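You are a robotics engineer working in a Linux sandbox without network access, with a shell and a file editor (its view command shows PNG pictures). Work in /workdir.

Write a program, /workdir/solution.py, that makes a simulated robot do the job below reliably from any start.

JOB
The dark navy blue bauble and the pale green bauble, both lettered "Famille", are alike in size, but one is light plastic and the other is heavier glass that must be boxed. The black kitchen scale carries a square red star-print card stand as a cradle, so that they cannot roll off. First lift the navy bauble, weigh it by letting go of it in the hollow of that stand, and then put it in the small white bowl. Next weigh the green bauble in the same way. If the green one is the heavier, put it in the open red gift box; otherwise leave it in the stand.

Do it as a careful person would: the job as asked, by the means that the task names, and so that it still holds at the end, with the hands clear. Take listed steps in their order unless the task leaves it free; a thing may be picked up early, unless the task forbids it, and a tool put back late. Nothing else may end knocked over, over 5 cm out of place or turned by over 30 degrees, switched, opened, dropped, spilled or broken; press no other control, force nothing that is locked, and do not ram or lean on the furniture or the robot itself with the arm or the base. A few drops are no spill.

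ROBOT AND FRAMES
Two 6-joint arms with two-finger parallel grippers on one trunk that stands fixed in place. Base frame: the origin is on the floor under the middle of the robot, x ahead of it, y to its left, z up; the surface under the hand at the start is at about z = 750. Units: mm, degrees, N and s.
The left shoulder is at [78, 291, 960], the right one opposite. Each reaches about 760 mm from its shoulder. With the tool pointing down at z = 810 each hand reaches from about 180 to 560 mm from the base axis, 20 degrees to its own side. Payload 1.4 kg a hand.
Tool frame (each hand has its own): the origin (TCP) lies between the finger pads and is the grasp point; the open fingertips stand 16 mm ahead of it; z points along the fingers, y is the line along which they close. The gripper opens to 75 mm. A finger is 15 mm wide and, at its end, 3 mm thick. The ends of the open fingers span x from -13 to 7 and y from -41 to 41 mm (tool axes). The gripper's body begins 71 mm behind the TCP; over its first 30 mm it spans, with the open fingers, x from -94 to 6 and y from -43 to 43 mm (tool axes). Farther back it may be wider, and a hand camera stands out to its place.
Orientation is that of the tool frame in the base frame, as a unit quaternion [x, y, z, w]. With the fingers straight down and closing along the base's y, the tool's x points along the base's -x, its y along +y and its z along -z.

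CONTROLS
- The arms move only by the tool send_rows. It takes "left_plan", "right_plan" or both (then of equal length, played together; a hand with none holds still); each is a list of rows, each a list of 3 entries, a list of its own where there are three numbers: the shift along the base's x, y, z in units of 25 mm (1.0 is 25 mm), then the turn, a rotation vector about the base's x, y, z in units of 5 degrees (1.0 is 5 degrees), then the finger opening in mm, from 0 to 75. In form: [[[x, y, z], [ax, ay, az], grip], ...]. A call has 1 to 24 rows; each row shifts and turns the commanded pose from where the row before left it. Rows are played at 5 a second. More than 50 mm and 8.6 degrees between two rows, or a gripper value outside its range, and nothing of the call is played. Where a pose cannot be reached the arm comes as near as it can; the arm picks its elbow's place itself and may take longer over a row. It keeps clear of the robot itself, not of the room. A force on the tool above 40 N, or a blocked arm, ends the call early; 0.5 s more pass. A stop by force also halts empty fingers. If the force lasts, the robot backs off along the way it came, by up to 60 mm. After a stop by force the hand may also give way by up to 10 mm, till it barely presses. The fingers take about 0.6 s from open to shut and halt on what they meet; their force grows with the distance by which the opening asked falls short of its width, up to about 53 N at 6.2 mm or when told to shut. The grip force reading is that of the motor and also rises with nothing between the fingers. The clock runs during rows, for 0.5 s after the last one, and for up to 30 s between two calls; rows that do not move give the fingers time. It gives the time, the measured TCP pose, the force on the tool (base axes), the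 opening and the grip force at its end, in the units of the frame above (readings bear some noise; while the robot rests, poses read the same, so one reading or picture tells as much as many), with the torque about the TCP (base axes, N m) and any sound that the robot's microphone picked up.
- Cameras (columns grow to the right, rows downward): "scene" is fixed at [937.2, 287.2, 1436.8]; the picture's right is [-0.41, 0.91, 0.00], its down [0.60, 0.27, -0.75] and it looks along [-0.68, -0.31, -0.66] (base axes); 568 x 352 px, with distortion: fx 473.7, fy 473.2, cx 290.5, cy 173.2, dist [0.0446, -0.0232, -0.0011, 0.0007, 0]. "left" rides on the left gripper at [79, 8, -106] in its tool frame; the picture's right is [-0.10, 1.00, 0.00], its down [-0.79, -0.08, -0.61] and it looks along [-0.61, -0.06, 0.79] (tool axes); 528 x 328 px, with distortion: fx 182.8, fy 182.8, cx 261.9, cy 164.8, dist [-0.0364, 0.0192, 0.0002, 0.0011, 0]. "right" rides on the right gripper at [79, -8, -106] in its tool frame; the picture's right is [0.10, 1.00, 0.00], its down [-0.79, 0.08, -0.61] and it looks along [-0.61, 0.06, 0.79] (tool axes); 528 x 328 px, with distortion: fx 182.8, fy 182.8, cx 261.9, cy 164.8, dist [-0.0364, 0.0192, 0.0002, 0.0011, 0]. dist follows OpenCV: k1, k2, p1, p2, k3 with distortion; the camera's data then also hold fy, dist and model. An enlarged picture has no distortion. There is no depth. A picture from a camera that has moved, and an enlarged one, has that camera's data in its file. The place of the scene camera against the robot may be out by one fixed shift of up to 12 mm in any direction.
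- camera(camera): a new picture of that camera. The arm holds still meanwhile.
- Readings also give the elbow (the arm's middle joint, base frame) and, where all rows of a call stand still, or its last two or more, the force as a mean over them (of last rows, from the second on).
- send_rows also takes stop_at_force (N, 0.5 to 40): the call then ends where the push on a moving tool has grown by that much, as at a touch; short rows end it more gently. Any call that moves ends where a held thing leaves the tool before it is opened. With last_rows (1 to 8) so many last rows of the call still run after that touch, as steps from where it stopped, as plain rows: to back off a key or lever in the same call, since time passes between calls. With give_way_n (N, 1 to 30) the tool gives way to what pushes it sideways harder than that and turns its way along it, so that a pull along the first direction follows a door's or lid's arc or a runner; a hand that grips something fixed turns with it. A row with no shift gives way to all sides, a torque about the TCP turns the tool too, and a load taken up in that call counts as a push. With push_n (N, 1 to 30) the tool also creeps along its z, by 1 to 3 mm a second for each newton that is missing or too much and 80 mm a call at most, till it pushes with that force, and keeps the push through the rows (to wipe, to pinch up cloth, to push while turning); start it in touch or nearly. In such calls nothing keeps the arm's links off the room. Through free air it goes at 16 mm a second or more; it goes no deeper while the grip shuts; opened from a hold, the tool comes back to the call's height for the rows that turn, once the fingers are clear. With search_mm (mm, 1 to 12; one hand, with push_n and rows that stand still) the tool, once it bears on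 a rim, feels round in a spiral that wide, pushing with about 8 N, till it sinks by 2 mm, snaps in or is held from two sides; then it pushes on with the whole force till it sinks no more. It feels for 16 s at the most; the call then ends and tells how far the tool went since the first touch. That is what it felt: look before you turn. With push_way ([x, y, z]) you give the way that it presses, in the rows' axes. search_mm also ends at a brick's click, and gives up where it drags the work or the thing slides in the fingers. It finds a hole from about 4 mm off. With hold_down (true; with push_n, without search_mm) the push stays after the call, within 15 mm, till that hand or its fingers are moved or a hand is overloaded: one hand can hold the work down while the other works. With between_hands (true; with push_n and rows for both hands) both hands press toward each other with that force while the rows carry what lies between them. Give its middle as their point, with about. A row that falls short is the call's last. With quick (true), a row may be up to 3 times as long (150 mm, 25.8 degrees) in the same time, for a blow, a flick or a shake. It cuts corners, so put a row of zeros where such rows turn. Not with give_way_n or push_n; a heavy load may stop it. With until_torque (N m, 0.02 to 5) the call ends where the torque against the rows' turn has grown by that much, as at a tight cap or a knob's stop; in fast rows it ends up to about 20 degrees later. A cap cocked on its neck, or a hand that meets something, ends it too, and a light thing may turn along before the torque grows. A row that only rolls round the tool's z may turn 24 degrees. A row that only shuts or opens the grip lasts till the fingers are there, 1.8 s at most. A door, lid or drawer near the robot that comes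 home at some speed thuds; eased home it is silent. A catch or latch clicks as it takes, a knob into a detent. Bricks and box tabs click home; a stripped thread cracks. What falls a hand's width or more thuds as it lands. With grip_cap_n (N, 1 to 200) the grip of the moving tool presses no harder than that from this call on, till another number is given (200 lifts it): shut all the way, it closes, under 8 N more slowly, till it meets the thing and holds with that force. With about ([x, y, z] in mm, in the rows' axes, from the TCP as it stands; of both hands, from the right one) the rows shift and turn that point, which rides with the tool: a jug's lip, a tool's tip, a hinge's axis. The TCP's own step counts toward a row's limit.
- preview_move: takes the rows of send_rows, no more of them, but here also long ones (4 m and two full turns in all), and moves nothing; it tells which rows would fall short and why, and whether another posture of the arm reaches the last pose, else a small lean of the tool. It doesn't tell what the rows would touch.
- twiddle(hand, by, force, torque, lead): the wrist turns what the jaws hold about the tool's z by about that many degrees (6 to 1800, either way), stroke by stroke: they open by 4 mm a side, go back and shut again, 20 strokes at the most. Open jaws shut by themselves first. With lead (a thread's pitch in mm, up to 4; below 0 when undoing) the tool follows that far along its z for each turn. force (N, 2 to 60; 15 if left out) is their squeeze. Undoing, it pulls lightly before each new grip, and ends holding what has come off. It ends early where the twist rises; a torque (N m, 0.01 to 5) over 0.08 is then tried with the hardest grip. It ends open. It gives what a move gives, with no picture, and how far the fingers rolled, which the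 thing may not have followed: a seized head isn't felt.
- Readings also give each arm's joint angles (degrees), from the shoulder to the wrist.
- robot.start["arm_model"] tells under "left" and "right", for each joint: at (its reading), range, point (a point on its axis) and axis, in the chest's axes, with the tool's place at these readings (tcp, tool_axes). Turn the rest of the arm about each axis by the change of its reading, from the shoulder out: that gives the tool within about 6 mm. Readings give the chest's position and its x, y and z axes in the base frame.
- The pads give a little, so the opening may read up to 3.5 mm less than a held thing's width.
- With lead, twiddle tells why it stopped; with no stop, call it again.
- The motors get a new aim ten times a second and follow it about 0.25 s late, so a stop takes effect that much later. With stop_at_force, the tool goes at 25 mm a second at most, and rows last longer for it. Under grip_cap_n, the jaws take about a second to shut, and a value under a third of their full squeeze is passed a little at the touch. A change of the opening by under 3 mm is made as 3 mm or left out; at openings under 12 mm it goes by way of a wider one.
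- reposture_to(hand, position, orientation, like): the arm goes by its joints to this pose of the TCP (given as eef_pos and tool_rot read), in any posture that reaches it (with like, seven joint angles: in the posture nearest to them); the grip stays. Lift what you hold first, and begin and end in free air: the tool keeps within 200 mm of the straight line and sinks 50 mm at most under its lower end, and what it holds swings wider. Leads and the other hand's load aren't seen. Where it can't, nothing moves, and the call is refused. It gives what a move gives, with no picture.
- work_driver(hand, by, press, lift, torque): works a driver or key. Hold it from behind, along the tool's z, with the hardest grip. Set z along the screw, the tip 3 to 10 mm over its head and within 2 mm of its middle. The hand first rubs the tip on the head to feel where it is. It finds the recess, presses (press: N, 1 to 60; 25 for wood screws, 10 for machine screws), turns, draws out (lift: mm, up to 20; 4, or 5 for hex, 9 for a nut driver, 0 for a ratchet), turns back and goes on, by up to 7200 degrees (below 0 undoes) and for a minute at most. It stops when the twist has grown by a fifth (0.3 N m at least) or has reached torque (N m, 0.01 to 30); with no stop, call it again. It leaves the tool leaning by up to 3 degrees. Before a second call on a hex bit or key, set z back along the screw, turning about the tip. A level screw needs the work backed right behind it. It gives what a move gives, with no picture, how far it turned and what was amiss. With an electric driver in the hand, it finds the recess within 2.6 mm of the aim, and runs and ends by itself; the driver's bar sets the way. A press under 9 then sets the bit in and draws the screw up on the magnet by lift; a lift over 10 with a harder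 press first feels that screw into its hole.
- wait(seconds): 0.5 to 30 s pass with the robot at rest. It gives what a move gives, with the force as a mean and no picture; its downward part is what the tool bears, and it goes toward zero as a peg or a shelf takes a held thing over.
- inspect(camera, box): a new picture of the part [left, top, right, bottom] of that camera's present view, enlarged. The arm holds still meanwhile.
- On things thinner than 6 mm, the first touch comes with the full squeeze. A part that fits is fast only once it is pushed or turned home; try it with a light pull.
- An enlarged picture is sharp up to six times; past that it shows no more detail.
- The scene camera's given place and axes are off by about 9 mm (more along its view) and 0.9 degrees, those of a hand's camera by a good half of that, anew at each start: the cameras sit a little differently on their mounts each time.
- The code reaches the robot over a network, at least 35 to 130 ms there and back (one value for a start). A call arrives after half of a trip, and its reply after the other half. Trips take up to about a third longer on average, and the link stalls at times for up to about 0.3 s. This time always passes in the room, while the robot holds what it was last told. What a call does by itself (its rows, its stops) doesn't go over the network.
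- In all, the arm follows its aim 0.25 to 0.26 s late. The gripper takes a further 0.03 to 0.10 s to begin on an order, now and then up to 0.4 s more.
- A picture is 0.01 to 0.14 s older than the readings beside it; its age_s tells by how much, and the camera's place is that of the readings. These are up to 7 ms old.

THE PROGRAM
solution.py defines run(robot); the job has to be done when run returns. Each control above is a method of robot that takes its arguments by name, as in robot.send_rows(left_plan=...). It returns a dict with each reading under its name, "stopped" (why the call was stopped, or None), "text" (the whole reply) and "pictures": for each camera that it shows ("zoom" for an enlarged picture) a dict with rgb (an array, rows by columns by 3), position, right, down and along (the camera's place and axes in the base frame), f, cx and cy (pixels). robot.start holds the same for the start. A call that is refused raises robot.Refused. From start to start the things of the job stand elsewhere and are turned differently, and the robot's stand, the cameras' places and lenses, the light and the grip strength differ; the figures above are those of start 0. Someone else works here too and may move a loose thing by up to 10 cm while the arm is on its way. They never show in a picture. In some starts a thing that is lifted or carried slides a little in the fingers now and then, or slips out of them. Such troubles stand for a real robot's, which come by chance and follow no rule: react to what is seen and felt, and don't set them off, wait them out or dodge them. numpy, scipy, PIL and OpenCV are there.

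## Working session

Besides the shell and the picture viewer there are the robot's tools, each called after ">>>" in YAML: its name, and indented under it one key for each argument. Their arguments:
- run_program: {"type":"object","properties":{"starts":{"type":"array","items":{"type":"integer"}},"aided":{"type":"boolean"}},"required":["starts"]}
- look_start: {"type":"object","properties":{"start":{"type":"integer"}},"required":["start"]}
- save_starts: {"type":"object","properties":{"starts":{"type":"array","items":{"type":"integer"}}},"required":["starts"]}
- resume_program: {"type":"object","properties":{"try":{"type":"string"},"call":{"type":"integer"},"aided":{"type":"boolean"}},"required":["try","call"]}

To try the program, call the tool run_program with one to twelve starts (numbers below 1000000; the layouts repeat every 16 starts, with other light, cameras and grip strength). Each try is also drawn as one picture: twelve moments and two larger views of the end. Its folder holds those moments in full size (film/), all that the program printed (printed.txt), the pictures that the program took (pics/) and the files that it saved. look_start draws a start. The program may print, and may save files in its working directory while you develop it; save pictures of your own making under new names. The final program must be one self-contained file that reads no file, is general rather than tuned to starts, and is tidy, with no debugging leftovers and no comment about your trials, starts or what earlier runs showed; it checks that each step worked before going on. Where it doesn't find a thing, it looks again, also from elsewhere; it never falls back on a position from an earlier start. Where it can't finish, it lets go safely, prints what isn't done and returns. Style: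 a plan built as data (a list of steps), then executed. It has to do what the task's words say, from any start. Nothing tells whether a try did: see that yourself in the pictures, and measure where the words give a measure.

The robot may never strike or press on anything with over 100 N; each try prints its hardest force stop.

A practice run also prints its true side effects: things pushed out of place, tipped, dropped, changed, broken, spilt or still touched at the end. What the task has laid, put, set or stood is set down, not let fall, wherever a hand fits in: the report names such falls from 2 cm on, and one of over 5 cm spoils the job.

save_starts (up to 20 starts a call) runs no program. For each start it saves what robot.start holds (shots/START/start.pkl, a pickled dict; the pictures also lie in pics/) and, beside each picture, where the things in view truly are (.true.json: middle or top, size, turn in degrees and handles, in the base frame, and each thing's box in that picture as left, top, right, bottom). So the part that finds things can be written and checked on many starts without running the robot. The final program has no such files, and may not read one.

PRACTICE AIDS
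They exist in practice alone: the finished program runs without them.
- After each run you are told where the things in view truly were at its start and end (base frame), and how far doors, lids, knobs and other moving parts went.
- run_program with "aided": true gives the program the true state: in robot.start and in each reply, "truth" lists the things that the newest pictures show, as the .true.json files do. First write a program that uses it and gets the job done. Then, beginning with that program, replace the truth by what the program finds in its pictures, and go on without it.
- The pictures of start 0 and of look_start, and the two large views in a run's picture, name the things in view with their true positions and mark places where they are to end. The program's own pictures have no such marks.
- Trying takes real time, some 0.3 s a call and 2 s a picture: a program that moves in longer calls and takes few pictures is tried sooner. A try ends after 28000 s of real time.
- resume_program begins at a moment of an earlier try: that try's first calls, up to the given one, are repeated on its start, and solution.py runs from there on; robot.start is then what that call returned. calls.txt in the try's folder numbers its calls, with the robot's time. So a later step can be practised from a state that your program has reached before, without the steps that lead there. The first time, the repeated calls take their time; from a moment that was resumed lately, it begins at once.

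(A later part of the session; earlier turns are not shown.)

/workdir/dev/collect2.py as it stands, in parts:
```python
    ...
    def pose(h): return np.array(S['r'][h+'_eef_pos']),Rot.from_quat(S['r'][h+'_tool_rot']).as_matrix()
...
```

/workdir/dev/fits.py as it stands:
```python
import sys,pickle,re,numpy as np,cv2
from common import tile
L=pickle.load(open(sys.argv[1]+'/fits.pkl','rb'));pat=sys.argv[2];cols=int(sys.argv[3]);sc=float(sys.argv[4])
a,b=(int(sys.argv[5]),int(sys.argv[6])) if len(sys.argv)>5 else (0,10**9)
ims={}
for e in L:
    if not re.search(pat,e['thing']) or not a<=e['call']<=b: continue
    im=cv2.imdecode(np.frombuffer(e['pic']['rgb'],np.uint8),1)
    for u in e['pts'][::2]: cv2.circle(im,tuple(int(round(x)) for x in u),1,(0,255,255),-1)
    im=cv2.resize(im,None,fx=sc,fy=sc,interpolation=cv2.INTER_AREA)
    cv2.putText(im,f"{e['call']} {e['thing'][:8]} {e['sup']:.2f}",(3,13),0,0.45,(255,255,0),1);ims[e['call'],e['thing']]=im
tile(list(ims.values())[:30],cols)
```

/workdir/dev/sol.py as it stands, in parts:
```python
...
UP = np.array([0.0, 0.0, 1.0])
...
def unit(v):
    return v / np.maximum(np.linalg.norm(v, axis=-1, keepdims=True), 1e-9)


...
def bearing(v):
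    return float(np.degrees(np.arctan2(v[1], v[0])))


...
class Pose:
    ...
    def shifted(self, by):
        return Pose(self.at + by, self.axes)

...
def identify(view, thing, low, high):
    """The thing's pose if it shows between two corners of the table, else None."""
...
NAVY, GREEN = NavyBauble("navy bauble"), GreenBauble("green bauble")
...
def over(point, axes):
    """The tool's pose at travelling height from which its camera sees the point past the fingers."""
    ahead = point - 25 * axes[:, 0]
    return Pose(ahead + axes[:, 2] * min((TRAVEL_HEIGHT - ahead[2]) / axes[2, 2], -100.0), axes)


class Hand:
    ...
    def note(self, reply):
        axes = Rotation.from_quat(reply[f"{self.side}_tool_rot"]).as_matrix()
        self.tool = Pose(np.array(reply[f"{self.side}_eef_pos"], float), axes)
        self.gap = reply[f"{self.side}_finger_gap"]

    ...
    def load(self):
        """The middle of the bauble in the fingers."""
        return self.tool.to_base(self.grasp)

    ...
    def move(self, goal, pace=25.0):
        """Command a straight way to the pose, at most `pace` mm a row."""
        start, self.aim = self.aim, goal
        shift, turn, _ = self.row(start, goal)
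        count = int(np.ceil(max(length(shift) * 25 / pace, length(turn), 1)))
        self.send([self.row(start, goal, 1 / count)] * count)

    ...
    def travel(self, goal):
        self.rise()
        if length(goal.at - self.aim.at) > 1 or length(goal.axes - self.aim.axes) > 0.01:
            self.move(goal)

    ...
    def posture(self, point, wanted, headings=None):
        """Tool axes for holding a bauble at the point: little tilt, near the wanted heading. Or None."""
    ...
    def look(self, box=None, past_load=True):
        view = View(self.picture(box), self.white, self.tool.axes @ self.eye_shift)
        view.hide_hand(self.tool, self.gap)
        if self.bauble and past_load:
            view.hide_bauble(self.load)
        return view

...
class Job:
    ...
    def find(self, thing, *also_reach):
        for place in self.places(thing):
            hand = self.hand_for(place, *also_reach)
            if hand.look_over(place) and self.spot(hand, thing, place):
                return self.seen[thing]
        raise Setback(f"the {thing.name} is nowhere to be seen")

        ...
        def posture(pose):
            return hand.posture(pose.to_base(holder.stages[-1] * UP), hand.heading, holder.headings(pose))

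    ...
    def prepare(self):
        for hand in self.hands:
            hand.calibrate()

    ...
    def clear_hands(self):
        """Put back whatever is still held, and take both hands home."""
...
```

```bash
cd /workdir; head -n 100 runs/007_start0/printed.txt | cut -c1-170
```

```text
   calib right [ 1.3 -1.3 -0. ] 1.0 [1.03, 1.0, 0.93]
   calib left [-1.8 -1.6 -2.1] 1.0 [1.04, 1.0, 0.92]
Done: get the hands and their cameras ready.
   survey red card stand [394.  92. 791.] [338.  92. 791.] [394.   4. 791.]
   survey navy bauble [548. -40. 802.]
   posture right [548. -40. 802.] (28, 22)
   [15 9.9] spot r navy baub [541.4 -47.3 804.4] sup 1.00 tool [36.4 -2.6 99.7] true [541. -47. 814.]
   posture right [541.4 -47.3 804.4] (28, 18)
   [19 11.1] spot r navy baub [530.7 -53.4 793.4] sup 1.00 tool [ 36.5  -2.  105.7] true [541. -47. 814.]
     track failed 24 [513.3 -59.1 802.4] 0.6333333333333333
Setback while trying to lay the navy bauble in the stand: the navy bauble is not where it was.
   survey red card stand [394.  92. 791.] [338.  92. 791.] [394.   4. 791.]
   posture right [530.7 -53.4 793.4] (28, 18)
   [31 24.4] spot r navy baub [541.2 -46.7 803.6] sup 1.00 tool [ 12.8   2.4 106.3] true [541. -47. 814.]
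   posture right [541.2 -46.7 803.6] (28, 18)
   [35 25.6] spot r navy baub [528.1 -53.5 791.5] sup 1.00 tool [ 42.3   1.1 107.6] true [541. -47. 814.]
   posture right [528.1 -53.5 791.5] (28, 18)
   [39 26.9] spot r navy baub [557.3 -39.2 821. ] sup 1.00 tool [-10.1  -0.8  89.2] true [541. -47. 814.]
   posture right [557.3 -39.2 821. ] (28, 22)
   [46 28.6] spot r navy baub [537.1 -49.5 800.9] sup 1.00 tool [ 51.6   2.1 105.5] true [541. -47. 814.]
   posture right [537.1 -49.5 800.9] (28, 18)
   [50 29.8] spot r navy baub [543.3 -47.6 805.3] sup 1.00 tool [ 9.9 -0.6 92. ] true [541. -47. 814.]
   [58 36.3] track r navy baub [542.4 -48.9 808.2] sup 1.00 tool [-1.2 -0.7 54.6] true [541. -47. 814.]
   [63 39.7] track r navy baub [541.9 -49.  807.9] sup 1.00 tool [-1.8 -0.3 59.9] true [541. -47. 814.]
   [67 43.1] track r navy baub [543.  -49.7 808.3] sup 1.00 tool [-2.4 -1.1 26.2] true [541. -47. 814.]
   [74 48.7] track r navy baub [544.1 -50.7 810.1] sup 1.00 tool [-7.3 -1.  -1.6] true [541. -47. 814.]
   [80 53.1] track r navy baub [544.  -50.9 810.1] sup 1.00 tool [-5.7  0.2  2.6] true [541. -47. 814.]
   [86 57.3] track r navy baub [543.8 -50.6 810. ] sup 1.00 tool [-3.3  0.6  4.1] true [541. -47. 814.]
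     grasp [-3.  -0.1  3.5] fit [-3.  -0.1  3.5] sup 1.00 gap 59.2
     grasp [-1.5 -0.1  5.3] fit [-1.5 -0.1  5.3] sup 1.00 gap 59.2
   survey red card stand [394.  92. 791.] [338.  92. 791.] [394.  -4. 791.]
   posture right [394.  92. 791.] (28, 14)
   [102 72.5] spot r red card  [377.2  77.1 792. ] sup 1.00 off [ 12.8   9.  112.6] true [ 10.   14.  113.5] at [381.   81.  791.5]
   posture right [378.2  78.1 821. ] (28, 14)
   [105 73.6] spot r red card  [377.3  78.4 790.8] sup 1.00 off [ -1.6  -7.2 101.4] true [ -4.   -1.  101.5] at [381.   81.  791.5]
     grasp [-1.1 -0.1  5.4] fit [-1.1 -0.1  5.4] sup 1.00 gap 59.2
   [114 80.5] track r red card  [379.   78.7 791.2] sup 1.00 off [-0.6  2.4 55.2] true [-2.   6.  56.5] at [381.   81.  791.5]
     grasp [-1.2 -0.4  5. ] fit [-1.2 -0.4  5. ] sup 1.00 gap 59.2
   [118 82.7] track r red card  [380.6  77.7 791.3] sup 1.00 off [-1.8  2.5 41.5] true [-3.   6.  42.5] at [381.   81.  791.5]
   [121 84.8] track r red card  [381.8  76.9 791.3] sup 1.00 off [-1.5  1.5 28.7] true [-2.   4.  30.5] at [381.   81.  791.5]
   sees_in True [ 3.6  1.9 18.1]
Done: lay the navy bauble in the stand.
   posture right [338.2  76.3 822. ] (54, 14)
With the navy bauble the scale shows 24 g.
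Done: weigh the navy bauble.
   survey white bowl [386.  266.  798.5] [446.  275.  798.5] [ 431.  -280.   798.5]
   posture left [382.2  78.7 810. ] (-34, 14)
   [142 106.5] spot l navy baub [379.   83.5 807.6] sup 1.00 tool [ 26.1   1.2 101.9] true [382.  84. 815.]
   posture left [379.   83.5 807.6] (28, 14)
   [145 110.0] spot l navy baub [380.   87.4 806.4] sup 1.00 tool [ 21.7   3.5 103.7] true [382.  84. 815.]
   [150 114.4] track l navy baub [380.6  85.4 808.4] sup 1.00 tool [-1.6 -2.2 58.5] true [382.  84. 815.]
   [153 116.8] track l navy baub [383.2  86.7 808.9] sup 1.00 tool [-5.4 -0.1 27.1] true [382.  84. 815.]
   [156 118.9] track l navy baub [383.3  86.5 810.2] sup 1.00 tool [-2.3 -0.6  3.4] true [382.  84. 815.]
     grasp [-3.3 -0.5  0.8] fit [-3.3 -0.5  0.8] sup 1.00 gap 58.8
     grasp [-3.1 -0.5  0.8] fit [-3.1 -0.5  0.8] sup 1.00 gap 58.8
   survey white bowl [383.  269.  798.5] [434.  263.  798.5] [ 431.  -280.   798.5]
   posture left [383.  269.  798.5] (28, 14)
   [168 130.3] spot l white bow [366.1 270.3 787.6] sup 1.00 off [ 19.7   3.8 116.2] true [ 16.    3.  110.5] at [368.  269.  798.5]
   posture left [366.2 270.4 779.6] (28, 14)
   [171 131.4] spot l white bow [366.7 268.7 787.5] sup 1.00 off [  0.5   3.1 116. ] true [ -3.    5.  110.5] at [368.  269.  798.5]
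     grasp [-3.5 -0.5  0.9] fit [-3.5 -0.5  0.9] sup 1.00 gap 58.8
   [178 136.9] track l white bow [367.9 268.3 793.3] sup 1.00 off [-3.5 -0.  38.7] true [-3.   1.  39.5] at [368.  269.  798.5]
     grasp [-3.6 -0.5  0.9] fit [-3.6 -0.5  0.9] sup 1.00 gap 58.8
   [182 138.8] track l white bow [367.9 268.8 793.5] sup 1.00 off [-0.5 -0.6 43.5] true [ 0.   1.  44.5] at [368.  269.  798.5]
     grasp [-3.4 -0.5  0.6] fit [-3.4 -0.5  0.6] sup 1.00 gap 58.8
   [186 141.3] track l white bow [368.8 270.  793.7] sup 1.00 off [ 1.2 -1.  13.6] true [ 2.   1.  14.5] at [368.  269.  798.5]
     track failed 190 [368.8 270.  793.7] 0.0
Setback while trying to put the navy bauble in the bowl: the white bowl is not where it was.
   posture left [368.8 270.  793.7] (28, 14)
   [199 152.1] spot l white bow [368.8 271.5 788.8] sup 0.99 off [ -0.8  -4.6 115.2] true [ -2.   -1.  110.5] at [370.  270.  798.5]
   posture left [368.7 271.3 780.8] (28, 14)
   [202 153.2] spot l white bow [369.4 272.  786.4] sup 1.00 off [  1.   -0.7 117.8] true [ -2.    0.  110.5] at [370.  270.  798.5]
     grasp [-3.3 -0.8  0.8] fit [-3.3 -0.8  0.8] sup 1.00 gap 58.8
   [209 158.7] track l white bow [370.3 270.6 793.1] sup 1.00 off [-4.1  0.  37.1] true [-3.   2.  37.5] at [370.  270.  798.5]
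     grasp [-3.4 -0.4  1.1] fit [-3.4 -0.4  1.1] sup 1.00 gap 58.8
   [214 161.6] track l white bow [369.7 270.5 793.4] sup 1.00 off [ 1.1 -0.1 43.6] true [ 2.   1.  44.5] at [370.  270.  798.5]
     grasp [-3.3 -0.4  0.7] fit [-3.3 -0.4  0.7] sup 1.00 gap 58.8
   [218 164.1] track l white bow [371.  271.1 793.5] sup 1.00 off [ 0.1  0.2 13.8] true [ 1.   2.  15.5] at [370.  270.  798.5]
     track failed 225 [371.  271.1 793.5] 0.0
Setback while trying to put the navy bauble in the bowl: the white bowl is not where it was.
   posture left [371.  271.1 793.5] (28, 14)
   [233 176.3] spot l white bow [369.7 271.8 788.1] sup 0.95 off [ -3.    1.4 115.6] true [ -3.    2.  110.5] at [371.  271.  798.5]
   posture left [369.6 271.8 780.1] (28, 14)
   [236 177.5] spot l white bow [369.9 271.4 788.1] sup 0.97 off [ -2.1   0.9 115.7] true [ -3.    2.  110.5] at [371.  271.  798.5]
     grasp [-3.3 -0.6  1.1] fit [-3.3 -0.6  1.1] sup 1.00 gap 58.8
   [243 182.9] track l white bow [371.  270.2 793.1] sup 1.00 off [-2.4  0.9 37.5] true [-1.   2.  38.5] at [371.  271.  798.5]
     grasp [-3.2 -0.3  0.7] fit [-3.2 -0.3  0.7] sup 1.00 gap 58.8
   [250 187.3] track l white bow [370.5 270.6 793.6] sup 1.00 off [ 0.9 -0.5 44.5] true [ 2.   1.  45.5] at [371.  271.  798.5]
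     grasp [-3.2 -0.7  0.6] fit [-3.2 -0.7  0.6] sup 1.00 gap 58.8
   [254 189.6] track l white bow [372.  271.5 793.6] sup 1.00 off [-0.6 -0.6 14.4] true [ 1.   1.  15.5] at [371.  271.  798.5]
     track failed 257 [372.  271.5 793.6] 0.0
Setback while trying to put the navy bauble in the bowl: the white bowl is not where it was.
   posture left [372.  271.5 793.6] (28, 14)
   [265 198.8] spot l white bow [371.  273.4 786.9] sup 1.00 off [  0.7  -3.4 115.6] true [ -4.   -2.  111.5] at [372.  272.  798.5]
   posture left [371.  273.4 778.9] (28, 14)
   [268 199.9] spot l white bow [371.4 273.4 786.3] sup 1.00 off [  2.   -0.4 116.5] true [ -4.    0.  111.5] at [372.  272.  798.5]
     grasp [-2.  -0.4 -2. ] fit [-2.  -0.4 -2. ] sup 1.00 gap 58.5
   [276 206.2] track l white bow [371.8 272.2 793.4] sup 1.00 off [-5.6  0.1 39.3] true [-5.   1.  40.5] at [372.  272.  798.5]
     grasp [-2.1 -0.3 -2.2] fit [-2.1 -0.3 -2.2] sup 1.00 gap 58.5
   [281 208.9] track l white bow [371.4 272.2 793.8] sup 1.00 off [ 0.3  0.5 44.2] true [ 1.   2.  44.5] at [372.  272.  798.5]
```

```bash
cd /workdir; sed -n '66,88p' runs/007_start0/calls.txt | cut -c1-250; python dev/fits.py runs/007_start0 . 4 0.7 1 200
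```

```text
66 43.1 s send_rows
67 43.2 s inspect
68 44.3 s send_rows
69 45.3 s send_rows
70 46.1 s send_rows
71 47.1 s send_rows
72 47.9 s send_rows
73 48.7 s send_rows
74 48.8 s inspect
75 49.9 s send_rows
76 50.7 s send_rows
77 51.5 s send_rows
78 52.3 s send_rows
79 53.1 s send_rows
80 53.2 s inspect
81 54.1 s send_rows
82 54.9 s send_rows
83 55.7 s send_rows
84 56.5 s send_rows
85 57.3 s send_rows
86 57.4 s inspect
87 60.5 s send_rows
88 60.6 s inspect
```

View /workdir/dev/m1.png

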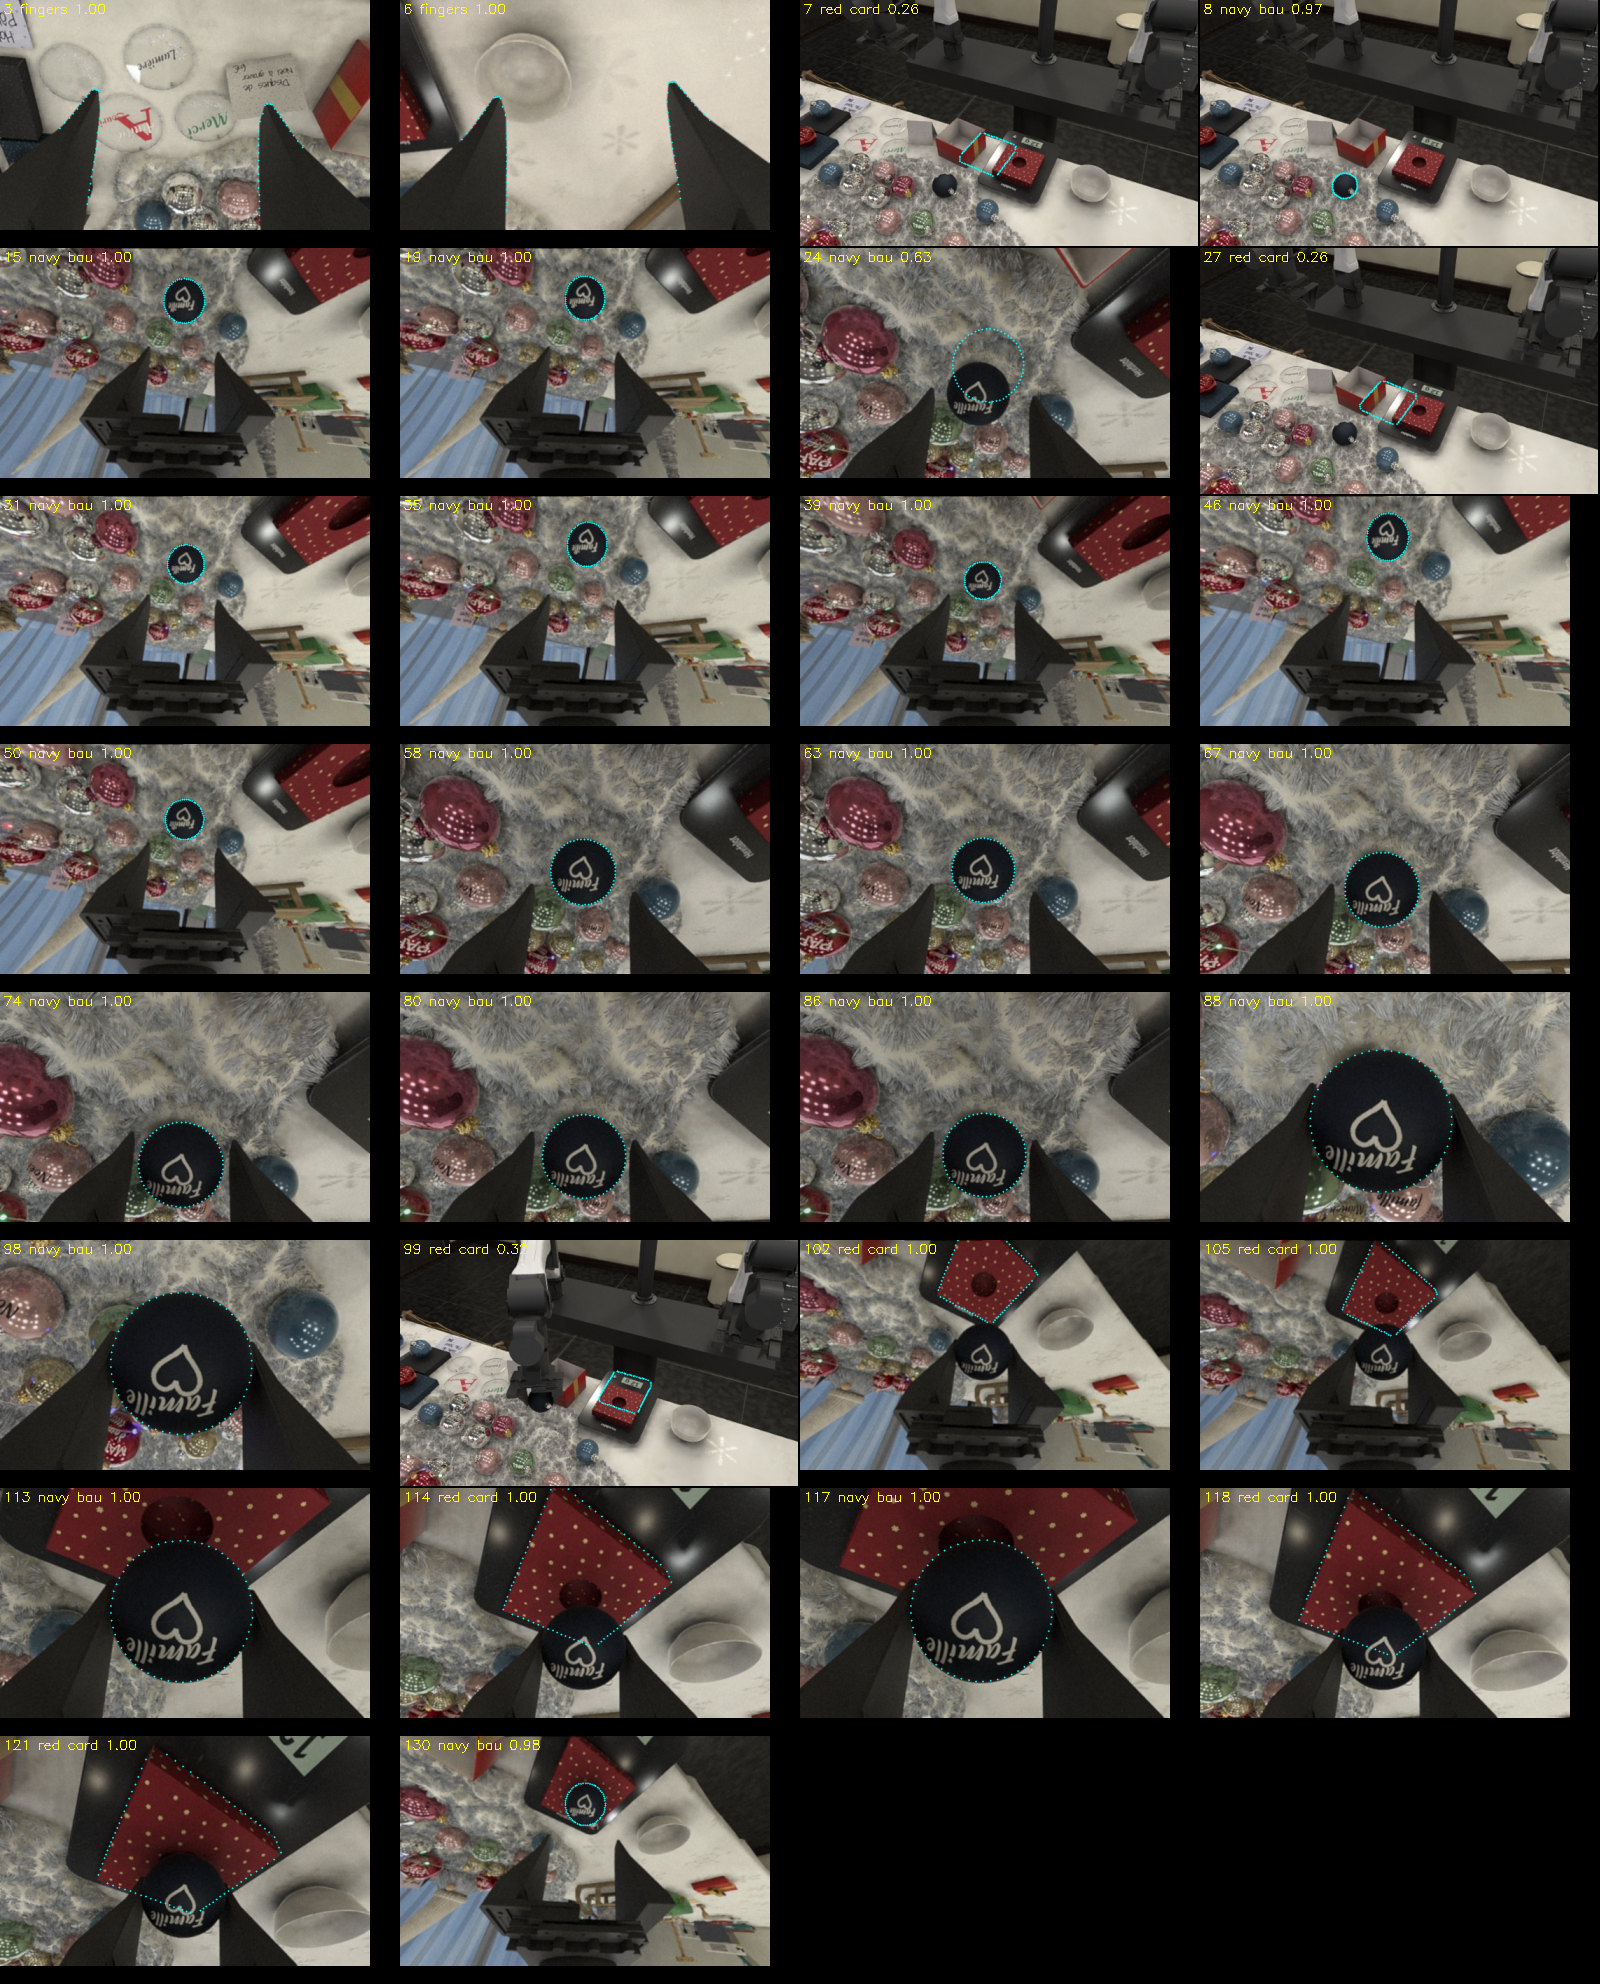

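```bash
cd /workdir; python - <<'EOF'
import pickle,numpy as np
np.set_printoptions(precision=1,suppress=True,linewidth=200)
L=pickle.load(open('runs/007_start0/fits.pkl','rb'));last=None
for e in L:
    if e['call']==last or e['call']>160 or e['pic']['position'][2]>1200: continue
    last=e['call'];p=e['pic'];a=p['along']
    print(e['call'],e['thing'][:6],p['position'],'pitch %.1f az %.1f'%(np.degrees(np.arccos(-a[2]))-37.7,np.degrees(np.arctan2(a[1],a[0]))),p.get('age_s'),e['pose'][0])
EOF
sed -n '9,52p' runs/007_start0/calls.txt | tr '\n' ';'
```

```text
3 finger [ 200.8 -334.  1086. ] pitch -0.1 az 5.2 0.028 [ 281.6 -326.4  978.6]
6 finger [ 201.2  338.2 1085.9] pitch -0.3 az -5.2 0.044 [278.4 332.3 978.1]
15 navy b [ 438.5 -106.2  978.7] pitch 22.6 az 31.7 0.048 [541.6 -47.3 804.2]
19 navy b [ 439.5 -106.8  983.5] pitch 18.5 az 31.8 0.041 [529.8 -54.3 795.9]
24 navy b [ 420.  -118.4  927.5] pitch 17.9 az 31.8 0.028 [513.3 -59.1 802.4]
31 navy b [ 427.4 -116.8  982.9] pitch 19.5 az 31.7 0.047 [541.4 -46.6 803.9]
35 navy b [ 440.5 -109.1  983.3] pitch 18.5 az 31.8 0.028 [528.1 -53.5 791.4]
39 navy b [ 427.6 -114.9  977.4] pitch 19.9 az 31.9 0.042 [557.5 -39.1 820.9]
46 navy b [ 447.2 -105.5  985.8] pitch 22.4 az 31.7 0.027 [537.  -49.7 801.1]
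50 navy b [ 434.1 -113.8  972.1] pitch 17.2 az 32.1 0.031 [543.6 -47.5 805. ]
58 navy b [ 433.4 -113.7  936.4] pitch 18.2 az 32.0 0.029 [542.4 -48.9 808.2]
63 navy b [ 431.1 -115.   941.3] pitch 18.1 az 32.0 0.019 [541.9 -49.  807.9]
67 navy b [ 438.  -111.4  905.9] pitch 19.7 az 31.9 0.03 [543.  -49.7 808.3]
74 navy b [ 444.9 -109.2  882.9] pitch 18.3 az 31.9 0.025 [544.1 -50.7 810.1]
80 navy b [ 447.  -110.3  888.7] pitch 18.3 az 31.9 0.039 [544.  -50.9 810.1]
86 navy b [ 447.1 -110.   889.4] pitch 18.4 az 31.9 0.032 [543.8 -50.6 810. ]
88 navy b [ 447.2 -109.6  889.2] pitch 18.5 az 32.1 0.026 [543.6 -50.9 810.7]
98 navy b [ 436.3 -115.4  969.3] pitch 17.7 az 32.2 0.018 [530.9 -57.6 886.9]
102 red ca [302.3  33.1 990.5] pitch 15.3 az 32.7 0.044 [377.1  77.2 791.9]
105 red ca [288.2  20.3 981.8] pitch 14.1 az 32.3 0.034 [377.   77.9 791.5]
113 navy b [289.3  26.7 933.2] pitch 15.2 az 32.6 0.046 [380.1  83.3 846.2]
114 red ca [289.2  26.7 933.2] pitch 15.2 az 32.6 0.03 [379.   78.7 791.2]
117 navy b [289.2  25.2 919.4] pitch 15.5 az 32.5 0.04 [380.3  81.7 832.7]
118 red ca [289.2  25.2 919.3] pitch 15.5 az 32.5 0.024 [380.6  77.7 791.3]
121 red ca [290.3  23.  906.5] pitch 15.5 az 32.5 0.043 [381.8  76.9 791.3]
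130 navy b [289.9  21.1 984.3] pitch 14.7 az 32.3 0.024 [382.2  78.7 810. ]
133 scale' [283.9  -9.9 999. ] pitch 14.4 az 57.0 0.041 [271.8  77.9 771.8]
135 scale' [283.9  -9.9 999.1] pitch 14.4 az 57.0 0.049 [271.6  79.2 768.8]
137 scale' [283.8  -9.9 999.1] pitch 14.4 az 57.0 0.048 [271.4  79.3 768.4]
142 navy b [299.4 145.5 996.4] pitch 13.6 az -38.3 0.038 [378.9  83.8 807.5]
145 navy b [283.1  43.2 995.4] pitch 13.9 az 22.7 0.049 [380.2  87.4 806.5]
150 navy b [270.8  41.  947.8] pitch 13.9 az 22.8 0.026 [380.6  85.4 808.4]
153 navy b [278.2  41.1 917. ] pitch 14.0 az 23.0 0.037 [383.2  86.7 808.9]
156 navy b [285.4  45.1 895.8] pitch 14.1 az 23.0 0.047 [383.3  86.5 810.2]
158 navy b [283.8  46.6 892.8] pitch 14.2 az 23.2 0.017 [381.8  88.4 810.3]
9 5.7 s preview_move;10 5.8 s preview_move;11 5.9 s preview_move;12 6.0 s preview_move;13 6.1 s preview_move;14 9.9 s send_rows;15 10.0 s camera;16 10.2 s preview_move;17 10.3 s preview_move;18 11.1 s send_rows;19 11.2 s camera;20 12.3 s send_rows;21 13.3 s send_rows;22 14.3 s send_rows;23 15.3 s send_rows;24 15.4 s inspect;25 16.9 s send_rows;26 20.3 s send_rows;27 20.4 s camera;28 20.7 s preview_move;29 20.8 s preview_move;30 24.4 s send_rows;31 24.5 s camera;32 24.7 s preview_move;33 24.8 s preview_move;34 25.6 s send_rows;35 25.8 s camera;36 25.9 s preview_move;37 26.1 s preview_move;38 26.9 s send_rows;39 27.0 s camera;40 27.1 s preview_move;41 27.2 s preview_move;42 27.3 s preview_move;43 27.4 s preview_move;44 27.5 s preview_move;45 28.6 s send_rows;46 28.7 s camera;47 28.9 s preview_move;48 29.0 s preview_move;49 29.8 s send_rows;50 29.9 s camera;51 31.0 s send_rows;52 32.0 s send_rows;
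```

```bash
cd /workdir/dev; cat > exp1.py <<'EOF'

def _run(robot):
    job=Job(robot); job.prepare(); hand=job.hands[0]
    for thing in (NAVY,GREEN):
        job.find(thing); p=job.seen[thing].at
        ax=hand.posture(p,bearing(p-hand.shoulder)); hand.travel(over(p,ax))
        out=unit((p-hand.shoulder)*[1,1,0]); side=np.cross(UP,out)
        def meas(tag):
            s=f'{tag:14s} lead {hand.aim.at-hand.tool.at}'
            for w in (0,0,0.5,1.5):
                if w: hand.note(robot.wait(seconds=w))
                v=hand.look([180,20,340,140]); pose=identify(v,thing,p[:2]-60,p[:2]+60)
                s+=f' {pose.at if pose else None}'
            print(s)
        meas('start')
        for pace in (25,8,3):
            for nm,d in (('back',-out*20),('fwd',out*20),('side',side*20),('-side',-side*20),('down',-20*UP),('up',20*UP)):
                if pace==3 and 'side' in nm: continue
                hand.move(hand.aim.shifted(d),pace); meas(f'{pace} {nm}')
    job.clear_hands()
EOF
cat sol.py debug.py exp1.py > ../solution.py
```

```text
(no output)
```

>>> run_program:
  starts: [0]
  aided: true

```text
start 0: the program ran to its end; ended at 200 s after 267 calls; force stops 0; side effects: none; picture: runs/008_start0/film.png
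truly, at the start (base frame, mm): bauble middle [541.0, -47.0, 814.0], turned -27.0 degrees; red star-print card stand top [381.0, 81.0, 785.0], turned -93.0 degrees; bead bowl top [368.0, 269.0, 754.0], turned 99.0 degrees; bauble middle [642.0, -45.0, 801.0], turned -32.0 degrees; gift box top [373.0, -99.0, 754.0], turned -7.0 degrees; gift box middle [373.0, -99.0, 786.0], turned -7.0 degrees; christmas disc price card middle [377.0, -234.0, 787.0], turned -72.0 degrees; kitchen scale tare button middle [277.0, 26.0, 774.0], slid to -0.0 (shut 0.0, open 2.0); star-print card stand middle [381.0, 81.0, 781.0], turned -90.0 degrees; kitchen scale middle [363.0, 80.0, 761.0], turned -90.0 degrees; weighing bowl middle [368.0, 269.0, 774.0], turned 99.0 degrees; acrylic disc middle [444.0, -287.0, 751.0], turned -52.0 degrees; bauble cap middle [557.0, -15.0, 823.0], turned -27.0 degrees; bauble middle [570.0, -153.0, 787.0], turned -32.0 degrees; bauble middle [553.0, -223.0, 790.0], turned -33.0 degrees; acrylic disc middle [367.0, -353.0, 751.0], turned -60.0 degrees
truly, at the end (base frame, mm): bauble middle [541.0, -47.0, 814.0], turned -27.0 degrees; red star-print card stand top [381.0, 81.0, 785.0], turned -93.0 degrees; bead bowl top [368.0, 269.0, 754.0], turned 99.0 degrees; bauble middle [642.0, -45.0, 801.0], turned -32.0 degrees; gift box top [373.0, -99.0, 754.0], turned -7.0 degrees; christmas disc price card middle [377.0, -234.0, 787.0], turned -72.0 degrees; weighing bowl middle [368.0, 269.0, 774.0], turned 99.0 degrees; acrylic disc middle [367.0, -353.0, 751.0], turned -60.0 degrees; wooden peg middle [263.0, -413.0, 746.0], turned -90.0 degrees; acrylic disc middle [444.0, -287.0, 751.0], turned -52.0 degrees; acrylic disc middle [400.0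, -456.0, 751.0], turned -70.0 degrees; acrylic disc middle [469.0, -391.0, 751.0], turned -62.0 degrees; eighteen euro price card middle [335.0, -548.0, 753.0], turned -86.0 degrees; gift box middle [373.0, -99.0, 786.0], turned -7.0 degrees; bauble middle [554.0, -303.0, 789.0], turned -36.0 degrees; bauble cap middle [443.0, -579.0, 830.0], turned -56.0 degrees
truly, parts that move: kitchen scale tare button slides from 0 (shut) to 2 (open) mm: -0 at the start, -0 to -0 on the way, -0 at the end
[540.  -50.5 808.1] [539.8 -50.4 808.1]
3 down         lead [ 0.1 -2.5  4.5] [540.9 -50.  809. ] [540.8 -50.  809.1] [540.7 -50.  809.2] [540.7 -49.9 809.1]
3 up           lead [ 1.6 -1.1  1.4] [540.3 -49.8 807.9] [540.1 -49.9 808.1] [540.2 -49.7 807.9] [540.2 -49.8 808. ]
   survey green bauble [650. -34. 802.]
   posture right [579.7 -65.7 802. ] (24, 22)
   [144 106.9] spot r green bau [643.7 -43.2 773.7] sup 0.88 tool [-24.8  -2.9 155. ] true [642. -45. 801.]
   posture right [643.7 -43.2 773.7] (24, 38)
start          lead [ 0.7  0.6 12. ] [641.9 -47.5 793.3] [641.6 -47.8 793.8] [641.6 -47.7 793.8] [641.5 -47.6 793.7]
25 back        lead [-0.8 -1.5  8.2] [640.8 -46.5 792.8] [641.5 -47.5 793.2] [641.2 -47.1 792.8] [640.7 -47.1 793.2]
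25 fwd         lead [-1.2 -0.8 -5.7] [641.1 -47.9 792.2] [641.1 -47.  792.1] [640.9 -47.7 792.3] [640.9 -47.7 792.2]
25 side        lead [-1.8  1.3 -4.9] [640.2 -45.8 792.5] [640.4 -45.6 792.1] [640.2 -45.8 792.3] [640.7 -45.5 791.8]
25 -side       lead [ 0.5 -4.4 -4.1] [641.9 -48.5 792. ] [641.5 -48.4 792.3] [641.  -48.5 792.9] [642.  -48.3 792. ]
25 down        lead [-1.2 -2.9 -6.8] [641.7 -48.6 793.1] [641.9 -48.4 792.7] [641.9 -48.4 792.7] [641.9 -48.4 792.7]
25 up          lead [ 2.3 -1.1  8.8] [642.  -48.2 792.8] [642.  -48.2 792.8] [642.2 -48.3 792.8] [642.3 -48.1 792.7]
8 back         lead [ 1.1 -1.1  7.9] [642.  -48.  792.5] [641.9 -48.  792.5] [641.6 -48.1 792.8] [641.5 -48.2 793. ]
8 fwd          lead [ 1.3 -0.5 -1.6] [641.5 -48.5 792.4] [641.2 -48.5 792.8] [641.5 -48.4 792.5] [641.4 -48.5 792.8]
8 side         lead [-0.6 -0.3 -4.4] [640.4 -46.  792.3] [640.4 -46.  792.4] [640.8 -45.9 791.9] [640.8 -45.9 791.9]
8 -side        lead [-0.5 -1.8 -4. ] [641.2 -48.5 792.5] [641.5 -48.3 792.2] [641.3 -48.4 792.5] [641.1 -48.4 792.7]
8 down         lead [-0.4 -2.1 -6.3] [641.8 -47.7 792.7] [641.8 -47.8 792.8] [641.6 -47.9 793.1] [641.6 -47.6 792.9]
8 up           lead [ 2.2 -0.8  8.4] [641.2 -47.7 793.6] [641.3 -47.6 793.2] [641.5 -47.5 793.1] [641.5 -47.5 793.2]
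3 back         lead [ 1.3 -0.1 10.2] [641.9 -47.9 792.5] [641.5 -48.1 792.8] [641.7 -48.1 792.7] [642.1 -47.8 792.4]
3 fwd          lead [ 0.6 -0.3 -1.7] [640.8 -48.3 793. ] [641.6 -47.9 792.2] [641.8 -47.9 792. ] [640.6 -48.3 793.2]
3 down         lead [-0.8 -1.5 -7. ] [641.5 -47.5 792.8] [641.7 -47.3 792.6] [641.6 -47.5 792.7] [641.6 -47.6 792.8]
3 up           lead [1.6 0.1 8.3] [641.2 -48.  793.6] [641.4 -47.4 793.5] [641.8 -47.7 793.1] [641.9 -47.5 793. ]
```

```bash
cd /workdir; head -n 24 runs/008_start0/printed.txt | cut -c1-170
```

```text
   calib right [ 1.3 -1.3 -0.3] 1.0 [1.03, 1.0, 0.93]
   calib left [-1.9 -1.5 -2. ] 1.0 [1.04, 1.0, 0.92]
   survey navy bauble [548. -40. 802.]
   posture right [548. -40. 802.] (28, 22)
   [14 9.8] spot r navy baub [540.8 -47.1 804.3] sup 1.00 tool [36.8 -2.  99.3] true [541. -47. 814.]
   posture right [540.8 -47.1 804.3] (28, 18)
start          lead [-1.5 -2.  -5.3] [538.3 -48.9 807.4] [538.9 -48.6 808.3] [539.  -48.5 807.9] [539.  -48.6 808.1]
25 back        lead [-0.3 -2.3 12.4] [543.1 -46.2 812.2] [540.6 -47.7 808.6] [539.9 -48.  808.4] [539.8 -48.1 808.6]
25 fwd         lead [-0.1 -2.5 -9. ] [536.4 -49.3 804.9] [538.2 -48.4 806.7] [538.6 -48.3 807.3] [538.6 -48.3 807.4]
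25 side        lead [-0.1 -1.9 -4.9] [539.3 -49.1 807.4] [539.3 -48.9 807.5] [539.3 -48.9 807.5] [539.4 -49.  807.5]
25 -side       lead [ 1.3 -4.8 -2.2] [540.  -50.6 807.9] [540.1 -50.7 807.8] [540.  -50.7 807.9] [540.  -50.7 808.2]
25 down        lead [ 3.9 -2.6  9. ] [541.3 -51.  809.7] [541.3 -50.9 809.4] [541.2 -51.  809.4] [541.1 -51.  809.6]
25 up          lead [-0.5 -4.5 -4.9] [540.2 -50.7 808. ] [540.  -50.7 807.8] [540.  -50.6 807.8] [540.  -50.6 807.8]
8 back         lead [-0.1 -3.5  6.1] [540.7 -50.5 807.7] [540.7 -50.5 807.5] [540.6 -50.5 807.7] [540.6 -50.5 807.7]
8 fwd          lead [ 0.1 -3.4 -3.1] [540.  -50.5 807.7] [540.2 -50.4 807.7] [540.2 -50.4 807.7] [540.3 -50.3 807.5]
8 side         lead [-0.3 -1.5 -4.3] [539.3 -48.8 807.7] [539.1 -48.8 807.9] [539.2 -48.9 807.7] [539.2 -49.  807.9]
8 -side        lead [ 1.3 -2.1 -1.5] [540.1 -50.5 807.8] [540.2 -50.6 807.9] [540.2 -50.5 807.8] [540.2 -50.4 807.8]
8 down         lead [ 1.9 -1.7  7.1] [541.2 -50.7 809.5] [541.2 -50.6 809.4] [541.3 -50.6 809.4] [541.3 -50.5 809.3]
8 up           lead [ 1.2 -1.7 -0.4] [540.1 -50.3 808. ] [540.2 -50.4 808. ] [540.2 -50.4 808. ] [540.  -50.4 808.2]
3 back         lead [ 0.7 -1.7  8.6] [540.2 -49.7 808.1] [540.2 -49.6 808. ] [540.5 -49.5 807.7] [540.4 -49.6 807.7]
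3 fwd          lead [-0.1 -2.1 -3.9] [540.  -50.5 807.9] [540.1 -50.4 807.7] [540.  -50.5 808.1] [539.8 -50.4 808.1]
3 down         lead [ 0.1 -2.5  4.5] [540.9 -50.  809. ] [540.8 -50.  809.1] [540.7 -50.  809.2] [540.7 -49.9 809.1]
3 up           lead [ 1.6 -1.1  1.4] [540.3 -49.8 807.9] [540.1 -49.9 808.1] [540.2 -49.7 807.9] [540.2 -49.8 808. ]
   survey green bauble [650. -34. 802.]
```

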